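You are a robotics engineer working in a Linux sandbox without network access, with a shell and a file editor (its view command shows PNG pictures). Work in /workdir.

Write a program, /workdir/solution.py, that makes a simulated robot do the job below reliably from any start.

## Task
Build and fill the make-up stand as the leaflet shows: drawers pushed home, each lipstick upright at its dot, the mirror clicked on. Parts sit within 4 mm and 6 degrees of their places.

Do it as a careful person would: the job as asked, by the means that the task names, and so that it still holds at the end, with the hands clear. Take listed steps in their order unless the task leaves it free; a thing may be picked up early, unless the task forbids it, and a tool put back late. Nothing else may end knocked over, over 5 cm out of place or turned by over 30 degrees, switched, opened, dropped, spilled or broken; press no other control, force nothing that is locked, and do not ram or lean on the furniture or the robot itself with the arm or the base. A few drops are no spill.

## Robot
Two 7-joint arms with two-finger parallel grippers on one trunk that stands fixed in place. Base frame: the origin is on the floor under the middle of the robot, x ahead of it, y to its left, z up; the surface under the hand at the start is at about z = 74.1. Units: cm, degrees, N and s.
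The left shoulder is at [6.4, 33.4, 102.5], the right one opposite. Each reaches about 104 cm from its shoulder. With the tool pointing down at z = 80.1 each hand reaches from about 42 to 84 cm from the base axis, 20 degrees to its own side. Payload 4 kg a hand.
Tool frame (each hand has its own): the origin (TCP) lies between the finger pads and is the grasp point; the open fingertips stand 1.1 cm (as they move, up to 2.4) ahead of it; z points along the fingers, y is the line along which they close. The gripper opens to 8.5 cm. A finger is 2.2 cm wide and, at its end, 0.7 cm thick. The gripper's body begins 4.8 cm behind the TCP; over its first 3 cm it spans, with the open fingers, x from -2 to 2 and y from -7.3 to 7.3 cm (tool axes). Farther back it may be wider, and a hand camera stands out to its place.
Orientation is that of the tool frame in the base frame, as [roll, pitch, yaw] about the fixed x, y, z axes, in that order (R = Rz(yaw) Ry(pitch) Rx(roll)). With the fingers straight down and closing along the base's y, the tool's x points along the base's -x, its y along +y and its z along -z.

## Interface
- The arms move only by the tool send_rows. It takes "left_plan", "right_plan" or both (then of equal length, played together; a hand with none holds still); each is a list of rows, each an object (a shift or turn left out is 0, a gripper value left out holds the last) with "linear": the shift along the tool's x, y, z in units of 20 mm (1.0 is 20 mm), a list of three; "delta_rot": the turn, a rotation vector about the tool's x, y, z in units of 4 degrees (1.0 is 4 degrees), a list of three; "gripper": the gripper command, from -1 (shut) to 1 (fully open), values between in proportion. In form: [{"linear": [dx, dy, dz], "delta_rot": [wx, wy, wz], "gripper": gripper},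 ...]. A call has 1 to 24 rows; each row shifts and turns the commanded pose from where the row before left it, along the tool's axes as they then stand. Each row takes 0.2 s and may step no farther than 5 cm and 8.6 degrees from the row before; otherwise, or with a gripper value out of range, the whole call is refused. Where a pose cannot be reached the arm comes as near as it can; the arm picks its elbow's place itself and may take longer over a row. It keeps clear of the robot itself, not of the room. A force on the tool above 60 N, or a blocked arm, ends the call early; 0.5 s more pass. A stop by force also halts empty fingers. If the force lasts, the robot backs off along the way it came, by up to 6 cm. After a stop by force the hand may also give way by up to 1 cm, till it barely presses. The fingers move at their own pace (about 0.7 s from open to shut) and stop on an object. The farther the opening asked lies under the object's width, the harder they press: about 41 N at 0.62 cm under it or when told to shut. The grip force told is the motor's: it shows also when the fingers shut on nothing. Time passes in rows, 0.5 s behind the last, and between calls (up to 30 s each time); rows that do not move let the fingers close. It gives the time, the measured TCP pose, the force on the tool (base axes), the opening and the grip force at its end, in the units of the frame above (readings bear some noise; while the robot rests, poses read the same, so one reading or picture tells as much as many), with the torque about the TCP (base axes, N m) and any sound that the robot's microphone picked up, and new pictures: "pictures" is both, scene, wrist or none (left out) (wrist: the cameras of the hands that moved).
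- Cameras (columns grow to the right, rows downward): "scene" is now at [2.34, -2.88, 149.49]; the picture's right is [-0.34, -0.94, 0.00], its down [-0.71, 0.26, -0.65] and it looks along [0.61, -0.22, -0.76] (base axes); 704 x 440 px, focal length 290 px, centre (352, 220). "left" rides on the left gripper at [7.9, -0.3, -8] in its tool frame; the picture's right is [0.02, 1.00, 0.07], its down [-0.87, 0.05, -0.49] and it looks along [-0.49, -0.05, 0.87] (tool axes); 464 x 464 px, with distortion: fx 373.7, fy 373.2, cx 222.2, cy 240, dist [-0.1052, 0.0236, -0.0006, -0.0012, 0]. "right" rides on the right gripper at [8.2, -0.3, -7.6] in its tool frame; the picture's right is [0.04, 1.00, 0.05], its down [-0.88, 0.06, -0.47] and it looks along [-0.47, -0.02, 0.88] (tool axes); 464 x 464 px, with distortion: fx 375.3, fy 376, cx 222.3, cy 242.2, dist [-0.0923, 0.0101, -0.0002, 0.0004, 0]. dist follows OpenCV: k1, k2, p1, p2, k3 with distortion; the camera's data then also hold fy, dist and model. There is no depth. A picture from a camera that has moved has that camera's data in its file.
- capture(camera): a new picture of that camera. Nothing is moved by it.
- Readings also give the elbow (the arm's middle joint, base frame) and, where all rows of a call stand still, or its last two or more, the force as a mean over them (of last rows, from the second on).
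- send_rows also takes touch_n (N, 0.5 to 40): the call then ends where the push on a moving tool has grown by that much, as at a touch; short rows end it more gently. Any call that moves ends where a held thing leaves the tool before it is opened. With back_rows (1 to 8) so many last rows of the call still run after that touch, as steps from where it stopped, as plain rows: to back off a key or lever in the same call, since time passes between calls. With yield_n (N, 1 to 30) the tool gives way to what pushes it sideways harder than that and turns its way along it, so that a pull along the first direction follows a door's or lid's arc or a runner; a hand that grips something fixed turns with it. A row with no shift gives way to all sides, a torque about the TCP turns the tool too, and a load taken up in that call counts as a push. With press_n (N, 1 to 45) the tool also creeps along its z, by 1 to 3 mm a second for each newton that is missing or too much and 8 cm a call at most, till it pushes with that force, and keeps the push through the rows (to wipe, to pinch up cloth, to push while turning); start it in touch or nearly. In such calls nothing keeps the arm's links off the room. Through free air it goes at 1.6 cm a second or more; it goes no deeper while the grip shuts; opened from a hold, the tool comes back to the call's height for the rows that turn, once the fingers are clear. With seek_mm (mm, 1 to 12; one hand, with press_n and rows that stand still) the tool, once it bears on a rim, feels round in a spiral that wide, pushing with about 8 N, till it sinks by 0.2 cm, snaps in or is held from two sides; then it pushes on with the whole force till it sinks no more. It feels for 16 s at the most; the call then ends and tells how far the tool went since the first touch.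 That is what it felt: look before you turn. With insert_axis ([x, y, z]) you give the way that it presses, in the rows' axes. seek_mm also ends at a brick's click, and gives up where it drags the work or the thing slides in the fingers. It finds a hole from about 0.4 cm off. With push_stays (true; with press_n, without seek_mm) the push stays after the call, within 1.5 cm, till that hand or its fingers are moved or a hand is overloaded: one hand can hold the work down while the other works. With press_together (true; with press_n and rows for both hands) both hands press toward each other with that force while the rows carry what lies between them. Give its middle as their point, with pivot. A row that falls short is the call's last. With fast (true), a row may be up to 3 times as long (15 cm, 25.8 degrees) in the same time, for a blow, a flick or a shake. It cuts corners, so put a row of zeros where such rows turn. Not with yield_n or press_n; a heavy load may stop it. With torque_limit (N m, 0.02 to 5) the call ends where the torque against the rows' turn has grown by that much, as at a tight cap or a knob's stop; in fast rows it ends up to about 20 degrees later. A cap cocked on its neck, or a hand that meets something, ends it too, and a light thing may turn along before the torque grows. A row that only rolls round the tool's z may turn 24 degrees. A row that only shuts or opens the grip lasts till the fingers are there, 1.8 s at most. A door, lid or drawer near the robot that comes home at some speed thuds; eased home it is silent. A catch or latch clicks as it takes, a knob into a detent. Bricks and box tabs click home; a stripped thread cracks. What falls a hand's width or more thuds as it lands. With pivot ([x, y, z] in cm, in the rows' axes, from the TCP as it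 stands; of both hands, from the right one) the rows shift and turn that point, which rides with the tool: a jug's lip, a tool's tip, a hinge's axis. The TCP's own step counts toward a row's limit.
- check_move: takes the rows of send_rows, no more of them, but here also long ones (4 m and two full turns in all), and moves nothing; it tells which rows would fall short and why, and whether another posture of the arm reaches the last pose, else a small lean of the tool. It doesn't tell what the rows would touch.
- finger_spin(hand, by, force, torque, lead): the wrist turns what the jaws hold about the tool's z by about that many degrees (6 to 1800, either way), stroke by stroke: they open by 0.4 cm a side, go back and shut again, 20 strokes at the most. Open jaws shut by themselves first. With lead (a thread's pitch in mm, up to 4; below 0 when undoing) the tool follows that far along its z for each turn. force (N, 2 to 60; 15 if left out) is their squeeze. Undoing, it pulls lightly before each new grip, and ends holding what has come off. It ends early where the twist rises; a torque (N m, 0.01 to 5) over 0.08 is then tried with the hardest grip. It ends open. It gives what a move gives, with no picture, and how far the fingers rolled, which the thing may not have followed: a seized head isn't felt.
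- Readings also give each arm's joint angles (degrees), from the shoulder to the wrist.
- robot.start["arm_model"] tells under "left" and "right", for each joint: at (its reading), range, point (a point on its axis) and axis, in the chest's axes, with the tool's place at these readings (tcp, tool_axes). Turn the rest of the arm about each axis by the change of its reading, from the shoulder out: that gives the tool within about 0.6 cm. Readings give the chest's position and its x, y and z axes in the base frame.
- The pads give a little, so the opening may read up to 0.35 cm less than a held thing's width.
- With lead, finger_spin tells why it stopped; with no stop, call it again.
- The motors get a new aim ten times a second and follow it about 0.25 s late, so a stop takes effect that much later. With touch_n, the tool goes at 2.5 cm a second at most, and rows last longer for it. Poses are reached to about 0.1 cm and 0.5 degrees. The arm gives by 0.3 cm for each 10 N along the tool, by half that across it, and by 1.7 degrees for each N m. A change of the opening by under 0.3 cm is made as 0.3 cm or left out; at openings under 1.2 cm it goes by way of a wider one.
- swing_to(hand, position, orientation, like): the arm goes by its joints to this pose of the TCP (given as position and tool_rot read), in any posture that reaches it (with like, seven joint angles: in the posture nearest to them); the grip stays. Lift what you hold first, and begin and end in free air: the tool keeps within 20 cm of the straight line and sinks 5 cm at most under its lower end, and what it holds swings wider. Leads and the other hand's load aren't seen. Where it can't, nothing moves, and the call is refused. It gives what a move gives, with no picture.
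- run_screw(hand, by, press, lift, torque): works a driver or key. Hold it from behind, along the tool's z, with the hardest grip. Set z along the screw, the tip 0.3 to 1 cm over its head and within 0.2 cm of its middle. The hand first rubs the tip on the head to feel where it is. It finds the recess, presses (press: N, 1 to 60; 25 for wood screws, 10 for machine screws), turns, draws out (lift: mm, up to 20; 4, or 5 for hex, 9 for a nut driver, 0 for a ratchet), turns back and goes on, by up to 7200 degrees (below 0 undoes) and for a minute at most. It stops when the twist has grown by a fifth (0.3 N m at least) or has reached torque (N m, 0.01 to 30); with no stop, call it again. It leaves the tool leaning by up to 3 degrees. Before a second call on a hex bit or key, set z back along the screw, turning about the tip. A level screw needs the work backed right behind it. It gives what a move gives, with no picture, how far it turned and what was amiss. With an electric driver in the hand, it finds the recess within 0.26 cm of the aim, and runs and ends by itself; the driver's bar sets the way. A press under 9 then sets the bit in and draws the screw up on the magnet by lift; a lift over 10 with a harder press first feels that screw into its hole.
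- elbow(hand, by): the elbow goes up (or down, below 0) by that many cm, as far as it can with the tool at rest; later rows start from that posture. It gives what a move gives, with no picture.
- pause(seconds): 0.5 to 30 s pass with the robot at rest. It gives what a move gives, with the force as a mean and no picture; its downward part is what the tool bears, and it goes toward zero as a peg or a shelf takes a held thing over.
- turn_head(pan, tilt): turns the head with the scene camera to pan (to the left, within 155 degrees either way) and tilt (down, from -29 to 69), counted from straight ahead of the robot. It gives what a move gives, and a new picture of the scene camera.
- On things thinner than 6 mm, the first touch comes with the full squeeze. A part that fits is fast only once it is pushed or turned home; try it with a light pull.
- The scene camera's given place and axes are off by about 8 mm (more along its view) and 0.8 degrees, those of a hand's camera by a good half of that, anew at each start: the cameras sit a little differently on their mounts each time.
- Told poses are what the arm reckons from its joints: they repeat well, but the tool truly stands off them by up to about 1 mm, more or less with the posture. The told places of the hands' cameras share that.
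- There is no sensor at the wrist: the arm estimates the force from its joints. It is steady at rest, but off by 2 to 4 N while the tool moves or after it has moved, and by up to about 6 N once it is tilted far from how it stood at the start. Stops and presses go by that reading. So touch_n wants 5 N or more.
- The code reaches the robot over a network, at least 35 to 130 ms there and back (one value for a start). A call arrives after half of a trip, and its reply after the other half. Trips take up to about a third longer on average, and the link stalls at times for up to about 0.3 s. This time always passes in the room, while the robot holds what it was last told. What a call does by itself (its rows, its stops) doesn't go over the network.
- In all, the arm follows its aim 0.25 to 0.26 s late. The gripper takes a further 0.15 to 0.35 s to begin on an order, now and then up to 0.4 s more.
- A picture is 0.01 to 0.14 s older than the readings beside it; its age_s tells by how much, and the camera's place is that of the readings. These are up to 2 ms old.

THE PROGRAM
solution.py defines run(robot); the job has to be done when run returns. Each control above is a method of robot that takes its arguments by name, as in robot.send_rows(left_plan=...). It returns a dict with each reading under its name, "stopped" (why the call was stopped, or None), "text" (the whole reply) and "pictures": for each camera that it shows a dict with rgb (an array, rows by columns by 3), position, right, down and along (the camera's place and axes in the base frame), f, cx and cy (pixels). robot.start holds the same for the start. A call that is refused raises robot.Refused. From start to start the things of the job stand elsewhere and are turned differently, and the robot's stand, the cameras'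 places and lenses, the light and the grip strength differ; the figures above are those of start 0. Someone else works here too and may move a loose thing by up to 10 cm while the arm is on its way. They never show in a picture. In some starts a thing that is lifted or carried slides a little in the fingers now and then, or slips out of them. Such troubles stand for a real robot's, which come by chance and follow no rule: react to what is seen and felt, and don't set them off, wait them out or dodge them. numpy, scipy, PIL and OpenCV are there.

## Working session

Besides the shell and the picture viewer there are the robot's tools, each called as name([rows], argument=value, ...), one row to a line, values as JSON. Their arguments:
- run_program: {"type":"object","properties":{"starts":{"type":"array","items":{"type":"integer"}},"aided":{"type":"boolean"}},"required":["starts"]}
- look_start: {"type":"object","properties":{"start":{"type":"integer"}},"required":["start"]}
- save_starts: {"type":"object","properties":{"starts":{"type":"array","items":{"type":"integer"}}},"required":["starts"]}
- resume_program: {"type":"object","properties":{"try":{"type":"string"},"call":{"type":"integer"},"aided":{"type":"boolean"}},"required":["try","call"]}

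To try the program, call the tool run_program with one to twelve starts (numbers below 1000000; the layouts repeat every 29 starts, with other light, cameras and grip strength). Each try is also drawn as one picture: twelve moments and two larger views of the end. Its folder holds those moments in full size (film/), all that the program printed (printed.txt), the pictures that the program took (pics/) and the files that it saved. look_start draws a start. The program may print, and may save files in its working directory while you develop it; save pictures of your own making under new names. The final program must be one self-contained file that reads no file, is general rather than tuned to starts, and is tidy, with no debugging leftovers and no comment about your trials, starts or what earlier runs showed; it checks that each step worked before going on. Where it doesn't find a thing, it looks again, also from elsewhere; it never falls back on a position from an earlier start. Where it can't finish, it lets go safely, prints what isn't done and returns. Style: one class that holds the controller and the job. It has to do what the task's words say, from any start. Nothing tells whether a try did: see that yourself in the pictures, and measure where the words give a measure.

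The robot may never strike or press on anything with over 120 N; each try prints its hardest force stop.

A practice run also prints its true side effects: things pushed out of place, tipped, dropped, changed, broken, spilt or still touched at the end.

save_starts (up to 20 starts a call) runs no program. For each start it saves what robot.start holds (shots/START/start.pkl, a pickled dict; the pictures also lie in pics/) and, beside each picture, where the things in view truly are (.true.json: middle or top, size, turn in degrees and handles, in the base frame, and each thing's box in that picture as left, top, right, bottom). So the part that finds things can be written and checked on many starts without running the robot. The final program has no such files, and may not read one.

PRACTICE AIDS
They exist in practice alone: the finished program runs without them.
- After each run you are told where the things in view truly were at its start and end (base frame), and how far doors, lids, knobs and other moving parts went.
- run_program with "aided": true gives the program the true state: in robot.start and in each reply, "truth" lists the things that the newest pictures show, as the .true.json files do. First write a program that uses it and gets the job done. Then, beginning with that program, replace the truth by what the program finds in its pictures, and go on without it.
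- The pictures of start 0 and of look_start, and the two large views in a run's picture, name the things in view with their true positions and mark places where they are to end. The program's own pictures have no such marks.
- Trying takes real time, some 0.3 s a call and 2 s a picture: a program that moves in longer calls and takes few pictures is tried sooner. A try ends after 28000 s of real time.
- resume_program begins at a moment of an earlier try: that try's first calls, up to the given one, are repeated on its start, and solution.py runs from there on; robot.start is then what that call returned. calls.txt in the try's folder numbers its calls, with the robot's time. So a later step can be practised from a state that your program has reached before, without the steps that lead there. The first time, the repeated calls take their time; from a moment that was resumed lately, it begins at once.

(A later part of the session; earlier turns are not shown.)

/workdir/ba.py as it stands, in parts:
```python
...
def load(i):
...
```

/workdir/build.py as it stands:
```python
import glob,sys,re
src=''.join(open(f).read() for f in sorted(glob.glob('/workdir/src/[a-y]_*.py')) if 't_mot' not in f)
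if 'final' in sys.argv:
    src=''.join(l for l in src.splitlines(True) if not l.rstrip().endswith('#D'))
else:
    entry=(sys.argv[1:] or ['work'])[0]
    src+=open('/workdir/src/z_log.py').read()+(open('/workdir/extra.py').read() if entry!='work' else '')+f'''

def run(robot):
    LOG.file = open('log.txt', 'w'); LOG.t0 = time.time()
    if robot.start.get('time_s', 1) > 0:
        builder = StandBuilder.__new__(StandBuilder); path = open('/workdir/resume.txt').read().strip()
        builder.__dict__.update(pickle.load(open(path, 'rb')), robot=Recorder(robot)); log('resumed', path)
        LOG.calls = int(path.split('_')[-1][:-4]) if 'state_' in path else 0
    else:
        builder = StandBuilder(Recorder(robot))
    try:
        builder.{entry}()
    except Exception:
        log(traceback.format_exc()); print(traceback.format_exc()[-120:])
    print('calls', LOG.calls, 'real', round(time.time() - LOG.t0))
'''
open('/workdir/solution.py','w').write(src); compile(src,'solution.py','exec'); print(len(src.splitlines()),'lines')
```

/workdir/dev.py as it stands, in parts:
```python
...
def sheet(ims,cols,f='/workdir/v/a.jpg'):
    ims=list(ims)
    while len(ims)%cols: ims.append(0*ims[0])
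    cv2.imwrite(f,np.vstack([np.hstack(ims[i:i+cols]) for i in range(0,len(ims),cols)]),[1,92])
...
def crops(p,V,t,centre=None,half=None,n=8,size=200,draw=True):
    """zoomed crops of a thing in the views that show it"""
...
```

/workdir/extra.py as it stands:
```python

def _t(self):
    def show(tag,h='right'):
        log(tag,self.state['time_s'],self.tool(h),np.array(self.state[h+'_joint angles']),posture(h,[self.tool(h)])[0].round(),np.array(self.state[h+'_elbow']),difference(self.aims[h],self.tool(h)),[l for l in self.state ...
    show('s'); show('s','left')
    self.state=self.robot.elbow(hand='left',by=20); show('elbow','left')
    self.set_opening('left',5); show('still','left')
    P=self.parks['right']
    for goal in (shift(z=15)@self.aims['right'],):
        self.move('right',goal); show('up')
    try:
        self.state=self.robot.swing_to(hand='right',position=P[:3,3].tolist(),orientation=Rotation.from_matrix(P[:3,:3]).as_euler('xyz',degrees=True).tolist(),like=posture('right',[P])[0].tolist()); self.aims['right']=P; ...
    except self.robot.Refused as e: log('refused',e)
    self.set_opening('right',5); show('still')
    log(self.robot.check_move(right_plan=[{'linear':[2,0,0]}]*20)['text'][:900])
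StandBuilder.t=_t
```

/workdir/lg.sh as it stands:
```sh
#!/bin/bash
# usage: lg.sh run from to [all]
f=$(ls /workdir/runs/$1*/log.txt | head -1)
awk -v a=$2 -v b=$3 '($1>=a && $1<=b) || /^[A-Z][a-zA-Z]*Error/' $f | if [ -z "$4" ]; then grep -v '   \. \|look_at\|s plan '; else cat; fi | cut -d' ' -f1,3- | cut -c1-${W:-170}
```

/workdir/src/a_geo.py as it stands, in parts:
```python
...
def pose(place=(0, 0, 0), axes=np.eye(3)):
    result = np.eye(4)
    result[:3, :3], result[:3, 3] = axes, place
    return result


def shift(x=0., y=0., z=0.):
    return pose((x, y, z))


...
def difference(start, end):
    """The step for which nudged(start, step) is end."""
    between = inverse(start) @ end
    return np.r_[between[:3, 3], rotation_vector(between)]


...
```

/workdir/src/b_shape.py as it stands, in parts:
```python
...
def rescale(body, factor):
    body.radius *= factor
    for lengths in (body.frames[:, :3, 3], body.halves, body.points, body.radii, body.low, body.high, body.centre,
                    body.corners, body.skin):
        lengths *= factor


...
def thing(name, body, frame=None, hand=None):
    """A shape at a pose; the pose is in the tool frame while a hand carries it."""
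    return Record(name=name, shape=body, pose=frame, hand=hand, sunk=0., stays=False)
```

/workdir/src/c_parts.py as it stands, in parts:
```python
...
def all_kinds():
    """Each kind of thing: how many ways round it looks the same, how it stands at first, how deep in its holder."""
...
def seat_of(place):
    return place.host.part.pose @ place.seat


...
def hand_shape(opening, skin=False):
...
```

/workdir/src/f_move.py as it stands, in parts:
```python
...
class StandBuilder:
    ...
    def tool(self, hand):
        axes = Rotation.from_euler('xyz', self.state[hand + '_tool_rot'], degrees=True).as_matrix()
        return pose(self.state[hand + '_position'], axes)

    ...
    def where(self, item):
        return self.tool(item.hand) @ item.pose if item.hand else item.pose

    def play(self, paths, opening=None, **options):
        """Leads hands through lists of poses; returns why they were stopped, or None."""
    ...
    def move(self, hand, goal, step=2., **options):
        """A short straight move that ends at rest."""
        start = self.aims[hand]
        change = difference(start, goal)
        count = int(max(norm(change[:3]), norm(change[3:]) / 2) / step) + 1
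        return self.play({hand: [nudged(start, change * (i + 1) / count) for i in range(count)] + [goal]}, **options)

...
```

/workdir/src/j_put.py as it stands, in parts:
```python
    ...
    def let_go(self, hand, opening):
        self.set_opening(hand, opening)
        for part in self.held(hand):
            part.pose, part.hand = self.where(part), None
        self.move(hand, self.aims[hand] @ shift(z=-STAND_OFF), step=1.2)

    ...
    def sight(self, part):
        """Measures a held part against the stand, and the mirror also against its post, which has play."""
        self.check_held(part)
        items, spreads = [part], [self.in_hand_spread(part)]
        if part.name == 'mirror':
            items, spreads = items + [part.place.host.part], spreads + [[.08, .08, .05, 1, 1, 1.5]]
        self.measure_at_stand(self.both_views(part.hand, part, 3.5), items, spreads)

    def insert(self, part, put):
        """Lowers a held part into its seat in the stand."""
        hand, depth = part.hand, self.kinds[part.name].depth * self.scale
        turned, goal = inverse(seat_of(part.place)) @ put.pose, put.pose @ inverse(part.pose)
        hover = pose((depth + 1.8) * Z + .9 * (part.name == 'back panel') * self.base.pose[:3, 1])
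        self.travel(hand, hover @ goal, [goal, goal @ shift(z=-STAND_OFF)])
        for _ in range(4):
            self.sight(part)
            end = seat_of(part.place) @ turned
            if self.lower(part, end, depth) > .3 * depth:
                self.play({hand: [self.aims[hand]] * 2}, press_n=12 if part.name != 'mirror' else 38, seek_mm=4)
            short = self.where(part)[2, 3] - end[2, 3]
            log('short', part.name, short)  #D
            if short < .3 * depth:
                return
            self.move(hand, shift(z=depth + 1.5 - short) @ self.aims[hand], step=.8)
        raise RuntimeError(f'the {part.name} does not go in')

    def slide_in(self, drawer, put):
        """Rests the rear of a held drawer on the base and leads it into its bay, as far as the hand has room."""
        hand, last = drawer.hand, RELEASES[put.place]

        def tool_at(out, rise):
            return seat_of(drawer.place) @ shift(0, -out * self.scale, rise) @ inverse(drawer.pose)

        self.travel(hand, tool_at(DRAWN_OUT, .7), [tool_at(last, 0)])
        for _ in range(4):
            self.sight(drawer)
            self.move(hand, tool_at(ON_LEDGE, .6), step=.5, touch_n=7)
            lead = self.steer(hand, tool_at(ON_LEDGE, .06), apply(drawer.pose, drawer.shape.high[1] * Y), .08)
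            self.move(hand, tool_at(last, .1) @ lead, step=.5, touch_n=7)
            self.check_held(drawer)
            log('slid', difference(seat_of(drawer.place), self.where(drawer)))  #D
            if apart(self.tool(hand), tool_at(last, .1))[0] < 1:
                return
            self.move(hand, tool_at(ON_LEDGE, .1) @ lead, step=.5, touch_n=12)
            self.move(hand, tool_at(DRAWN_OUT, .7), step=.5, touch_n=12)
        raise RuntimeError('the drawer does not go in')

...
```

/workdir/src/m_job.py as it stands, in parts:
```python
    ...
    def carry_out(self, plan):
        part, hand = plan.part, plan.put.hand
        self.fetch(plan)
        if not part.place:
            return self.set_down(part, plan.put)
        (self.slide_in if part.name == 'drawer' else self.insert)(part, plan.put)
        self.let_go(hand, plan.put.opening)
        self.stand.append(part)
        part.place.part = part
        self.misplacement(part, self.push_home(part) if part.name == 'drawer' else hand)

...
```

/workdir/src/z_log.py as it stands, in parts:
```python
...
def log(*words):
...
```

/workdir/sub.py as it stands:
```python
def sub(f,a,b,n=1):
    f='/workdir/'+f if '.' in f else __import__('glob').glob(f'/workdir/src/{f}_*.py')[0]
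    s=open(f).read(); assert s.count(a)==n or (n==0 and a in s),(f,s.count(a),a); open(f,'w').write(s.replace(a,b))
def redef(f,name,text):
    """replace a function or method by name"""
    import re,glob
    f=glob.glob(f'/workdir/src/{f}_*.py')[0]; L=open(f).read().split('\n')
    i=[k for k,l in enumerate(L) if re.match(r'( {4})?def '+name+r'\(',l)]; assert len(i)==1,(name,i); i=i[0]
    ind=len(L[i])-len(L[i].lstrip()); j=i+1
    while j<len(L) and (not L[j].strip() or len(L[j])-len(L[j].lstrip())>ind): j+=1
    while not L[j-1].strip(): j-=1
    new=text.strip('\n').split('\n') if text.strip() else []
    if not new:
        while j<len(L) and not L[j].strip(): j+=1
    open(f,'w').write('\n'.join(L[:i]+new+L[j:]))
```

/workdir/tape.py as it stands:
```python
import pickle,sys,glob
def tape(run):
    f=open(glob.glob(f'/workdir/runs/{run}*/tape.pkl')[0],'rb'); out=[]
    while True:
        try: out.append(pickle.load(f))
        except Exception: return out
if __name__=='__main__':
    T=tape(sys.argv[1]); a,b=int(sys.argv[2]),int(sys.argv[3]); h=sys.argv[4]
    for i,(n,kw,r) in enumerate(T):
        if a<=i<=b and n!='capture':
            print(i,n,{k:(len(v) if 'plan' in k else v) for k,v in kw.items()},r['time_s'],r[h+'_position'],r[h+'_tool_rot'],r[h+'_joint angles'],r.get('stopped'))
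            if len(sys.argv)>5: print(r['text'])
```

View /workdir/v/a.jpg

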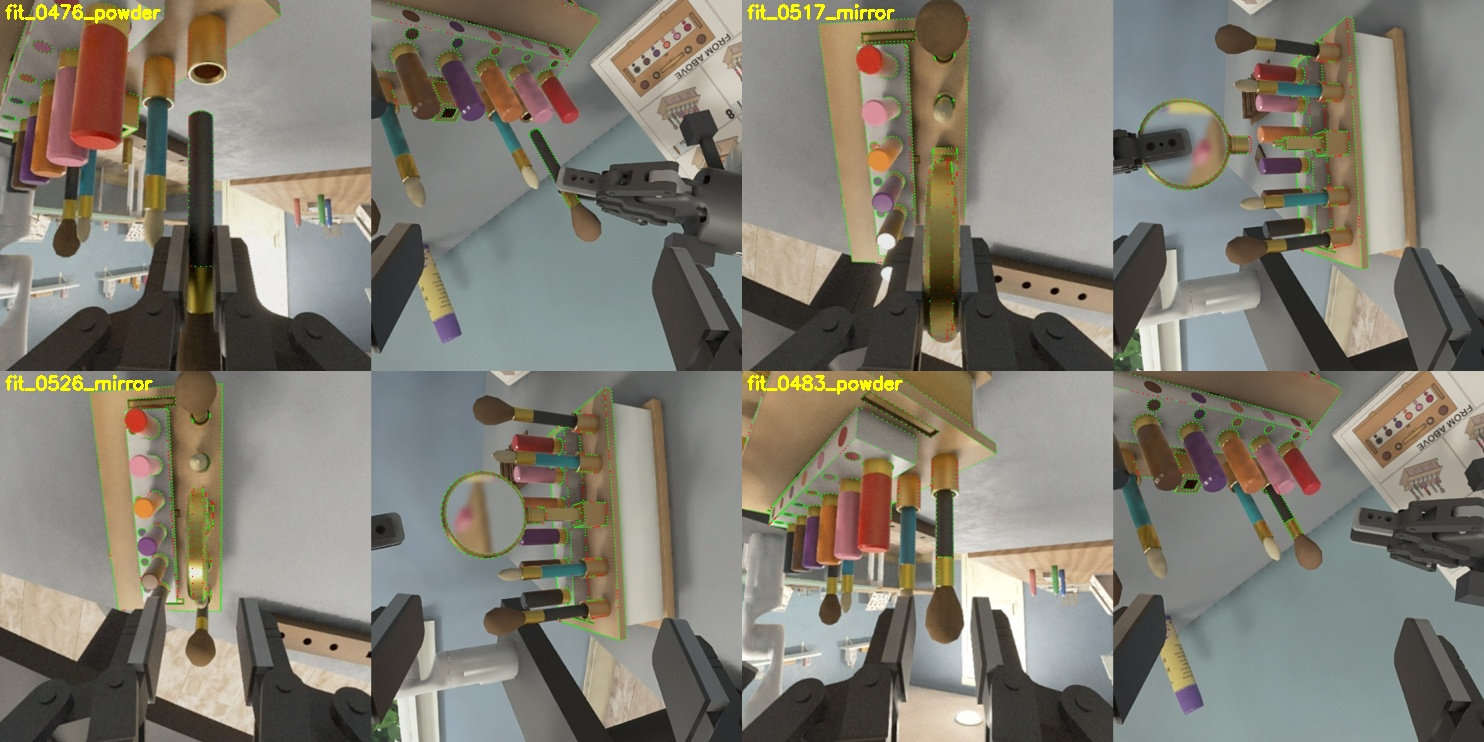

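View /workdir/runs/026_start20/film.png

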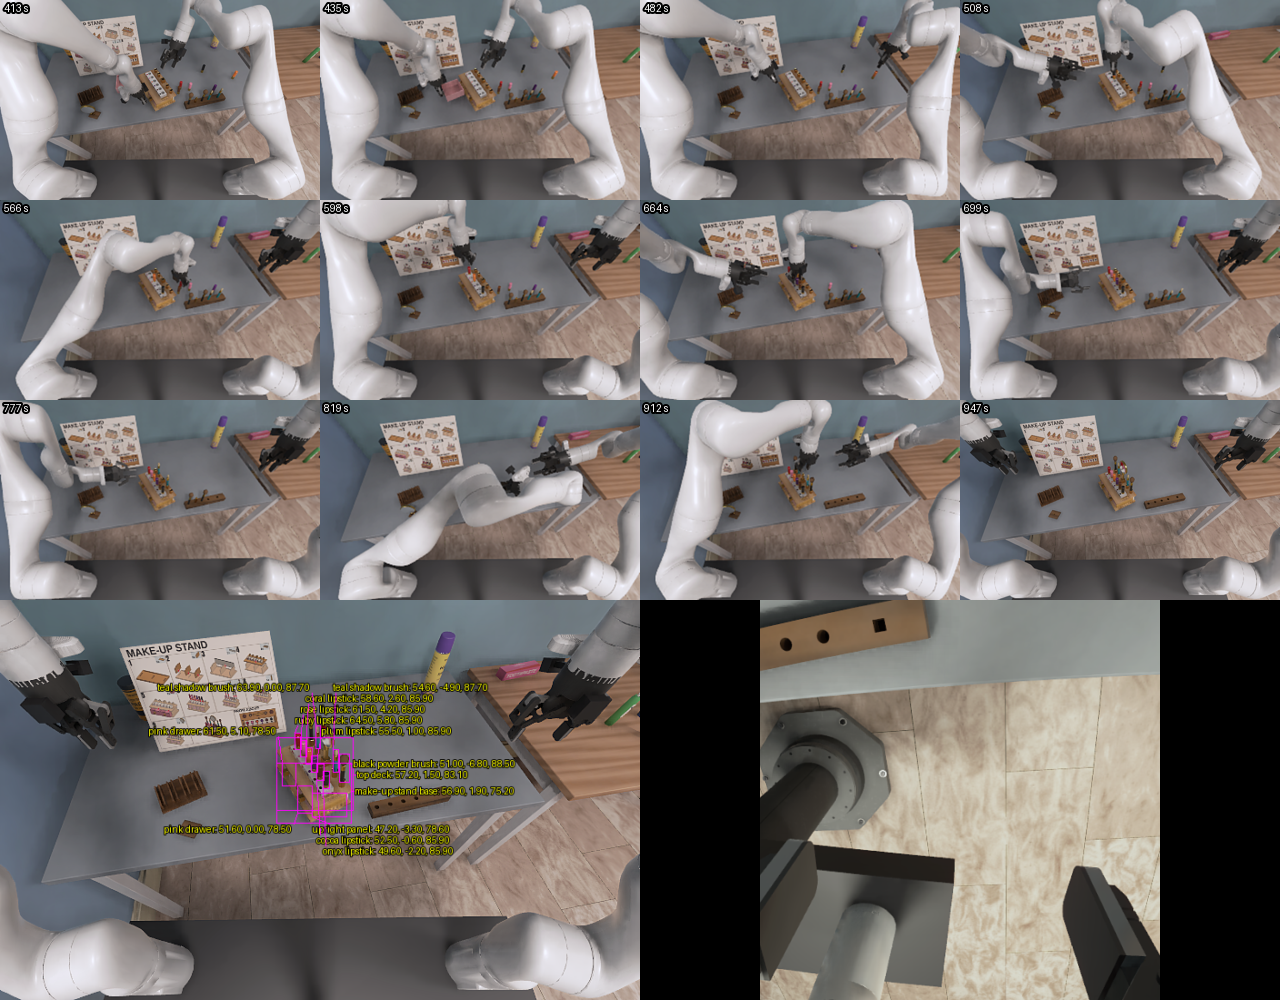

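```bash
cd /workdir && cat > /tmp/e.py <<'E'
import sys; sys.path.insert(0,'/workdir')
from sub import *
sub('j',"self.play({hand: [self.aims[hand]] * 2}, press_n=12 if part.name != 'mirror' else 38, seek_mm=4)",
"self.play({hand: [self.aims[hand]] * 2}, press_n=12, seek_mm=4, insert_axis=(-goal[2, :3]).tolist())")
sub('j','''    def slide_in(self''','''    def click_on(self, mirror):
        """Presses the held mirror down on its pin, harder and harder, until it clicks."""
        hand, start = mirror.hand, self.aims[mirror.hand]
        for depth in np.arange(1, 9) * .3:
            self.move(hand, shift(z=-depth) @ start, step=.15)
            log('press', difference(seat_of(mirror.place), self.where(mirror)), [k for k in self.state if 'left' not in k and 'right' not in k])  #D
            clicked = 'click' in self.state['text']
            if clicked or self.state[hand + '_wrist_force'][2] > 44:
                break
        self.move(hand, shift(z=self.tool(hand)[2, 3] - start[2, 3]) @ start, step=.4)
        self.move(hand, shift(z=.3) @ self.aims[hand], step=.15)  #D
        self.move(hand, shift(z=-.3) @ self.aims[hand], step=.15)  #D
        if not clicked:
            raise RuntimeError('the mirror does not click')

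    def slide_in(self''')
sub('m',"""        self.let_go(hand, plan.put.opening)
""","""        if part.name == 'mirror':
            self.click_on(part)
        self.let_go(hand, plan.put.opening)
""")
E
python /tmp/e.py && python build.py; echo /workdir/runs/026_start20/state_505.pkl > resume.txt
```

```text
1885 lines
```

resume_program(try="026_start20", call=505)

```text
start 20: the program ran to its end; ended at 959 s after 28 calls; force stops 0; side effects: mu mirror is still touched; picture: runs/027_start20/film.png
truly, at the start (base frame, cm): make-up stand base middle [56.9, 1.9, 75.2], turned -152.0 degrees; upright panel middle [53.9, 44.8, 78.4], turned 119.0 degrees; upright panel middle [55.8, 41.6, 78.4], turned 119.0 degrees; upright panel middle [57.6, 38.3, 78.4], turned 119.0 degrees; white back panel middle [52.1, 48.1, 78.0], turned 29.0 degrees; pink drawer middle [46.4, 18.9, 77.2], turned -123.0 degrees; pink drawer middle [63.4, 22.3, 77.2], turned 95.0 degrees; top deck middle [82.2, -13.0, 76.3], turned 17.0 degrees; ruby lipstick middle [59.8, -13.9, 78.0], turned -53.0 degrees; rose lipstick middle [58.6, -19.8, 78.0], turned -61.0 degrees; coral lipstick middle [68.4, -51.2, 78.0], turned -146.0 degrees; plum lipstick middle [56.9, -34.7, 78.0], turned -58.0 degrees; cocoa lipstick middle [56.0, -12.4, 78.0], turned 167.0 degrees; onyx lipstick middle [74.7, -31.0, 78.0], turned -76.0 degrees; black powder brush middle [46.4, -17.4, 81.2], turned 127.0 degrees; teal shadow brush middle [50.8, -35.6, 80.5], turned -90.0 degrees
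truly, at the end (base frame, cm): make-up stand base middle [57.0, 1.9, 75.2], turned -152.0 degrees; upright panel middle [66.8, 7.0, 78.6], turned 28.0 degrees; upright panel middle [47.3, -3.4, 78.6], turned 28.0 degrees; upright panel middle [57.1, 1.8, 78.6], turned 28.0 degrees; white back panel middle [59.9, -3.5, 78.2], turned 28.0 degrees; pink drawer middle [51.7, 0.0, 78.5], turned -152.0 degrees; pink drawer middle [61.5, 5.1, 78.5], turned -152.0 degrees; top deck middle [57.3, 1.4, 83.1], turned -152.0 degrees; ruby lipstick middle [64.6, 5.7, 85.9], turned -41.0 degrees; rose lipstick middle [61.7, 4.1, 85.9], turned -47.0 degrees; coral lipstick middle [58.7, 2.5, 85.9], turned -104.0 degrees; plum lipstick middle [55.7, 0.9, 85.9], turned -60.0 degrees; cocoa lipstick middle [52.7, -0.7, 85.9], turned -120.0 degrees; onyx lipstick middle [49.8, -2.3, 85.9], turned -48.0 degrees; black powder brush middle [51.1, -6.9, 88.5], turned 170.0 degrees; teal shadow brush middle [54.7, -5.0, 87.7], turned -1.0 degrees
py", line 1495, in click_on
    raise RuntimeError('the mirror does not click')
RuntimeError: the mirror does not click

calls 533 real 68
```

```bash
cd /workdir && W=230 ./lg.sh 027 516 999 all | tail -30
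```

```text
517 measure mirror 0.68 [-0.09 0.05 0.3 -0.19 0.83 0.38] post 0.78 [-0.01 0.05 0.02 -0.47 -0.02 -0.05] deck 0.75 [-0.01 0.01 0.05 0.05 -0.03 -0.01] [0.02 -0.03 -0.09 0.02 -0.03 -0.02]
518    . l 4 [59.36 -2.77 97.79] err [0.16 0.02 -0.04] 0.45 F [-0.6 -0.2 -0.1] open 1.12  
519    . l 2 [59.24 -2.75 97.88] err [0.15 0.05 0.03] 0.13 F [-0.1 0.9 -1] open 1.12  
520    . l 2 [59.24 -2.75 97.89] err [0.18 0.08 0.08] 0.23 F [-0.1 0.9 -1] open 1.12  
521    . l 2 [59.23 -2.83 97.79] err [0.2 0.02 0.02] 0.25 F [-0.1 0.7 -0.8] open 1.12  
522    . l 8 [59.21 -2.82 96.31] err [0.2 0 0.04] 0.34 F [-0.5 1.7 -0.1] open 1.12 {'touch_n': 14} 
522 short mirror -0.05
523    . l 3 [59.16 -2.83 96.28] err [0.15 -0.01 0.31] 0.30 F [-1.1 1 3.7] open 1.12  
523 press [0.04 0.02 -0.08 -0.13 -0.02 -179.61] ['stopped', 'text', 'time_s', 'chest position', 'chest axes', 'head pan, tilt', 'pictures']
524    . l 4 [59.23 -2.85 96.21] err [0.22 -0.03 0.54] 0.35 F [-0.5 1.7 6.1] open 1.12  
524 press [-0.02 0.07 -0.15 -0.29 -0.02 -179.61] ['stopped', 'text', 'time_s', 'chest position', 'chest axes', 'head pan, tilt', 'pictures']
525    . l 3 [59.17 -2.83 96.13] err [0.16 -0.01 0.76] 0.30 F [-0.8 1.9 9.2] open 1.12   heard: snap
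525 press [0.04 0.02 -0.23 -0.13 -0.02 -179.61] ['stopped', 'text', 'time_s', 'chest position', 'chest axes', 'head pan, tilt', 'heard', 'pictures']
526    . l 9 [59.13 -2.8 96.12] err [0.12 0.02 1.05] 0.54 F [-1.4 2.3 22.9] open 1.12  
526 press [0.04 0.03 -0.24 -0.29 0.59 -179.98] ['stopped', 'text', 'time_s', 'chest position', 'chest axes', 'head pan, tilt', 'pictures']
527    . l 11 [59.13 -2.95 96.1] err [0.12 -0.13 1.33] 0.60 F [-2.2 3 38.3] open 1.12  
527 press [0.07 0.14 -0.25 -0.76 0.29 -179.74] ['stopped', 'text', 'time_s', 'chest position', 'chest axes', 'head pan, tilt', 'pictures']
528    . l 12 [59.14 -2.89 96.14] err [0.13 -0.07 1.67] 0.50 F [-1.6 2 3.2] open 1.12  stopped in row 12 (left hand): the arm was blocked
528 press [0.06 0.1 -0.21 -0.45 0.44 -179.86] ['stopped', 'text', 'time_s', 'chest position', 'chest axes', 'head pan, tilt', 'stops so far', 'pictures']
529    . l 15 [59.18 -2.94 96.11] err [0.17 -0.12 1.94] 0.67 F [-5 3.3 26.4] open 1.12  
529 press [0.02 0.17 -0.24 -0.75 0.44 -179.66] ['stopped', 'text', 'time_s', 'chest position', 'chest axes', 'head pan, tilt', 'stops so far', 'pictures']
530    . l 17 [59.19 -2.86 96.14] err [0.18 -0.04 2.27] 0.71 F [-2.2 0.9 2.5] open 1.12  stopped in row 17 (left hand): the arm was blocked
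530 press [-0.01 0.13 -0.21 -0.6 0.75 -179.8] ['stopped', 'text', 'time_s', 'chest position', 'chest axes', 'head pan, tilt', 'stops so far', 'pictures']
531    . l 2 [59.11 -2.86 96.15] err [0.1 -0.04 0.01] 0.76 F [-1.1 0.3 2] open 1.12  
532    . l 3 [59.16 -2.86 96.4] err [0.15 -0.04 -0.04] 0.48 F [-0.5 -0.8 -1.6] open 1.12  
533    . l 3 [59.16 -2.85 96.17] err [0.15 -0.03 0.03] 0.39 F [-0.2 0.3 0.9] open 1.12  
533 Traceback (most recent call last):
RuntimeError: mirror does not click
```

```bash
cd /workdir && cat >> dev.py <<'E'
def load_fits(run):
    out=[]
    with open(glob.glob(f'/workdir/runs/{run}*/fits.pkl')[0],'rb') as f:
        while True:
            try: out.append(pickle.load(f))
            except EOFError: return out
_K={}
def revive(d):
    """(builder-like record, views, items) of a saved fit, with the present shapes"""
    if d['scale'] not in _K:
        _K[d['scale']]=all_kinds()
        for n,k in _K[d['scale']].items(): rescale(k.shape,1 if n=='leaflet' else d['scale'])
    p=StandBuilder.__new__(StandBuilder); p.kinds=_K[d['scale']]; p.scale=d['scale']; p.height=d['height']; p.things=[]
    for n,F,h,s in d['things']: t=thing(n,p.kinds[n].shape,F,h); t.sunk=s; p.things.append(t)
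    V=[]
    for v in d['views']:
        v=Record(**vars(v)); v.rgb=cv2.imdecode(v.rgb,1); v.smooth=cv2.GaussianBlur(v.rgb.astype(np.float32),(0,0),.7); v.hands=[thing('hand',hand_shape(round(o,2)),pose(),h) for h,o in v.hands]; V.append(v)
    return p,V,[p.things[i] for i in d['items']]
def fit_at(run,call): return revive([d for d in load_fits(run) if d['call']==call][0])
E
cat > /tmp/a.py <<'E'
import sys; sys.path.insert(0,'/workdir')
from dev import *
p,V,I=fit_at('027',517); m=I[0]
ims=crops(p,V,m,n=2,size=480)+crops(p,V[1:],m,centre=np.array([0,0,-.5]),half=3.2,n=1,size=480)
p,V,I=fit_at('026',509); ims+=crops(p,V,I[0],n=1,size=480)
p,V,I=fit_at('026',483); ims+=crops(p,V,I[0],centre=np.array([0,0,9.]),half=4.5,n=2,size=480)
sheet(ims,3)
E
python /tmp/a.py
```

```text
Traceback (most recent call last):
  File "/tmp/a.py", line 4, in <module>
    ims=crops(p,V,m,n=2,size=480)+crops(p,V[1:],m,centre=np.array([0,0,-.5]),half=3.2,n=1,size=480)
        ~~~~~^^^^^^^^^^^^^^^^^^^^
  File "/workdir/dev.py", line 54, in crops
    c=apply(p.where(t),t.shape.centre if centre is None else centre); half=half or t.shape.radius*1.1; out=[]
            ~~~~~~~^^^
  File "/tmp/cls.py", line 46, in where
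    return self.tool(item.hand) @ item.pose if item.hand else item.pose
           ~~~~~~~~~^^^^^^^^^^^
  File "/tmp/cls.py", line 36, in tool
    axes = Rotation.from_euler('xyz', self.state[hand + '_tool_rot'], degrees=True).as_matrix()
                                      ^^^^^^^^^^
AttributeError: 'StandBuilder' object has no attribute 'state'. Did you mean: 'scale'?
```

View /workdir/v/a.jpg

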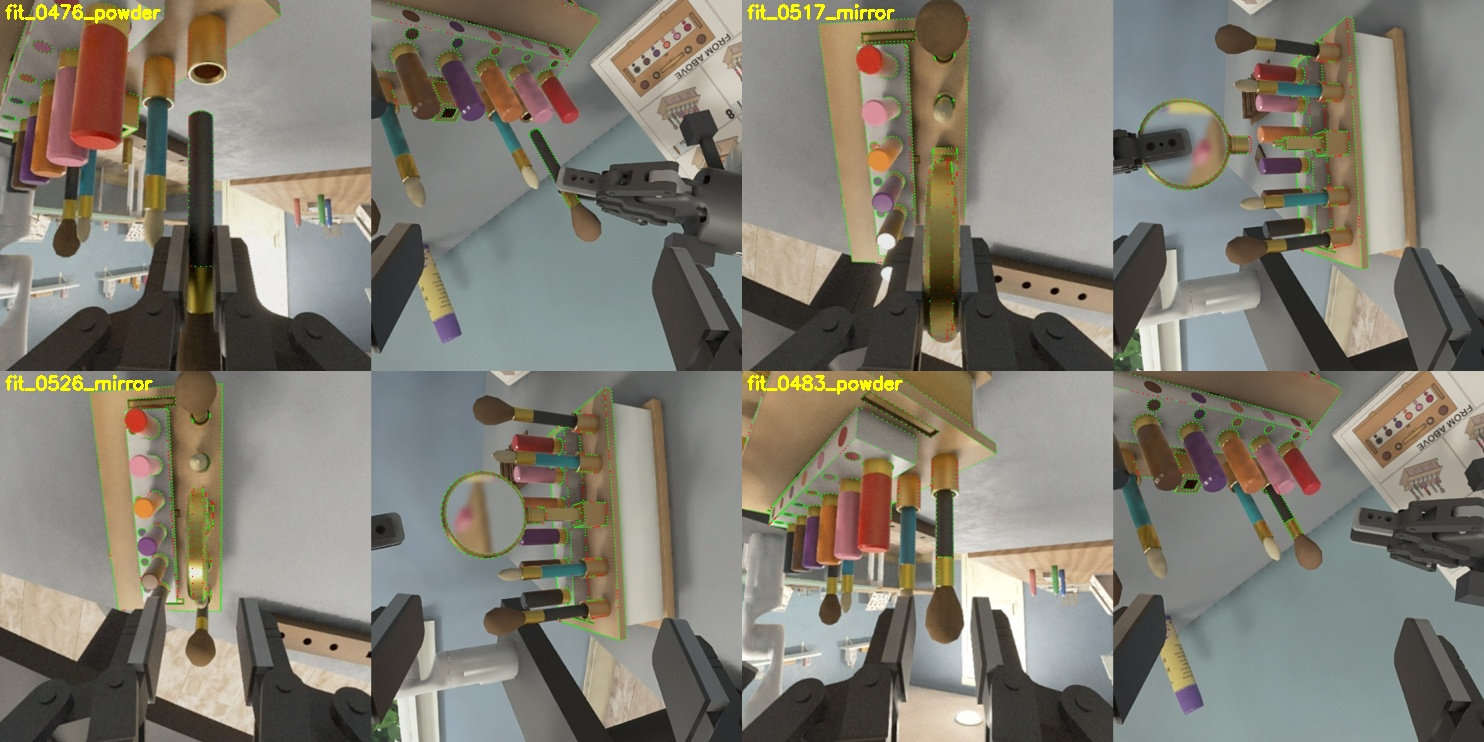

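```bash
cd /workdir && sed -i 's/c=apply(p.where(t),t.shape.centre if centre is None else centre); half/c=apply(placed(t,V[0]),t.shape.centre if centre is None else centre); half/' dev.py && rm v/a.jpg && python /tmp/a.py
```

```text
(no output)
```

View /workdir/v/a.jpg

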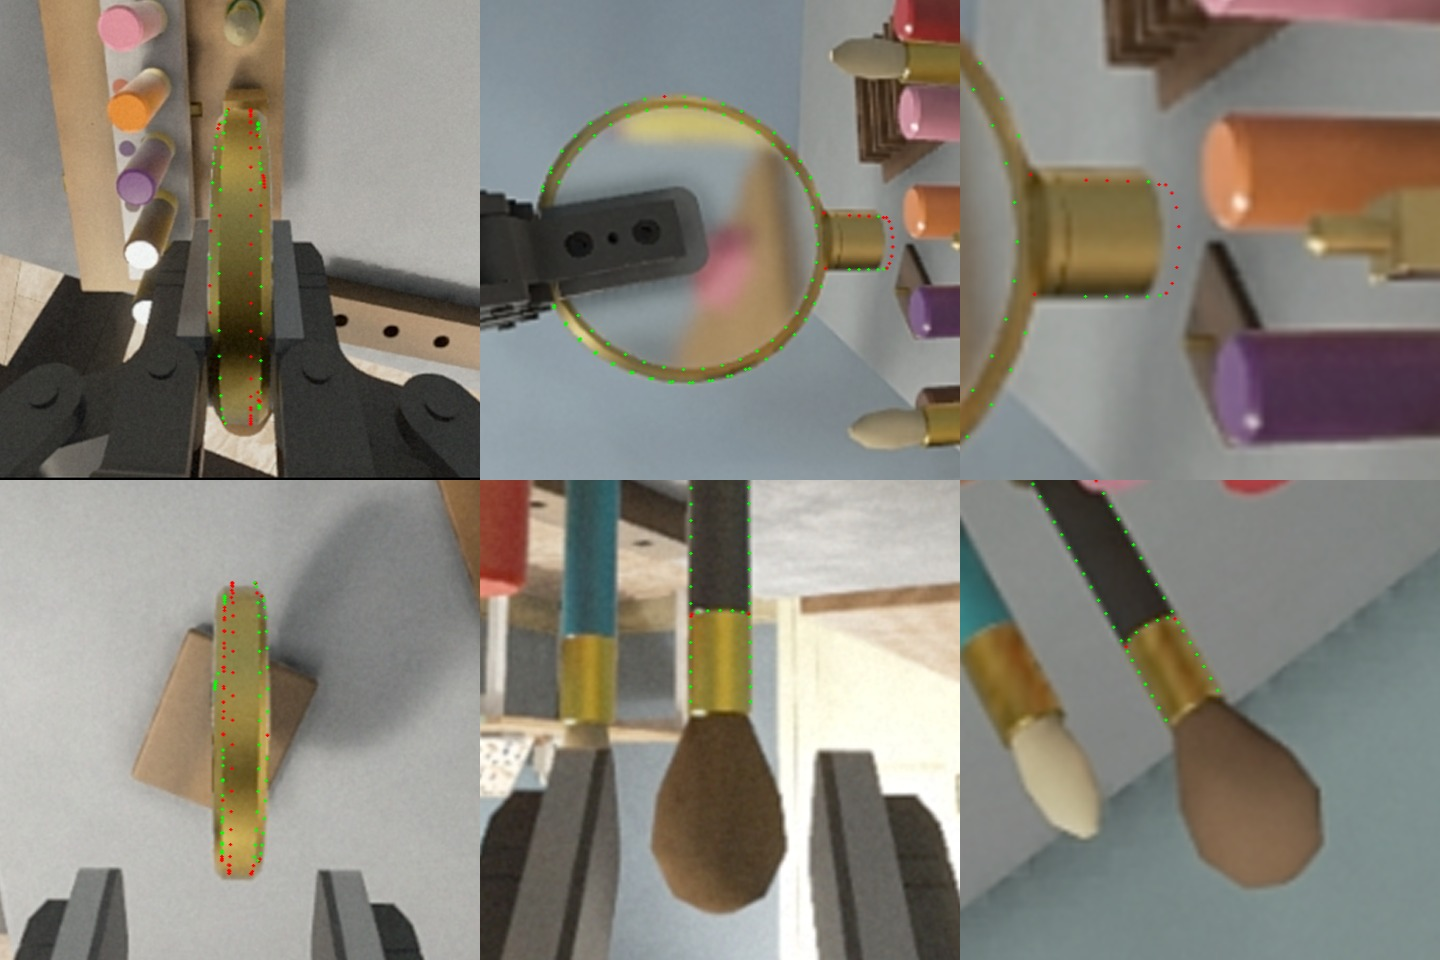

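```bash
cd /workdir && cat > /tmp/a.py <<'E'
import sys; sys.path.insert(0,'/workdir')
from dev import *
ims=[]
for c in (488,498,505):
    p,V,I=fit_at('026',c); ims+=crops(p,V,I[0],centre=np.array([0,0,6.7]),half=1.6,n=len(V),size=330,draw=False)
p,V,I=fit_at('027',517); ims+=crops(p,V[1:],I[1],centre=np.array([0,0,6.7]),half=1.6,n=1,size=330,draw=False)
for c in (434,464):
    p,V,I=fit_at('026',c); ims+=crops(p,V,[t for t in p.things if t.name=='post'][0],centre=np.array([0,0,6.7]),half=1.6,n=1,size=330,draw=False)
sheet(ims,4)
E
python /tmp/a.py
```

```text
(no output)
```

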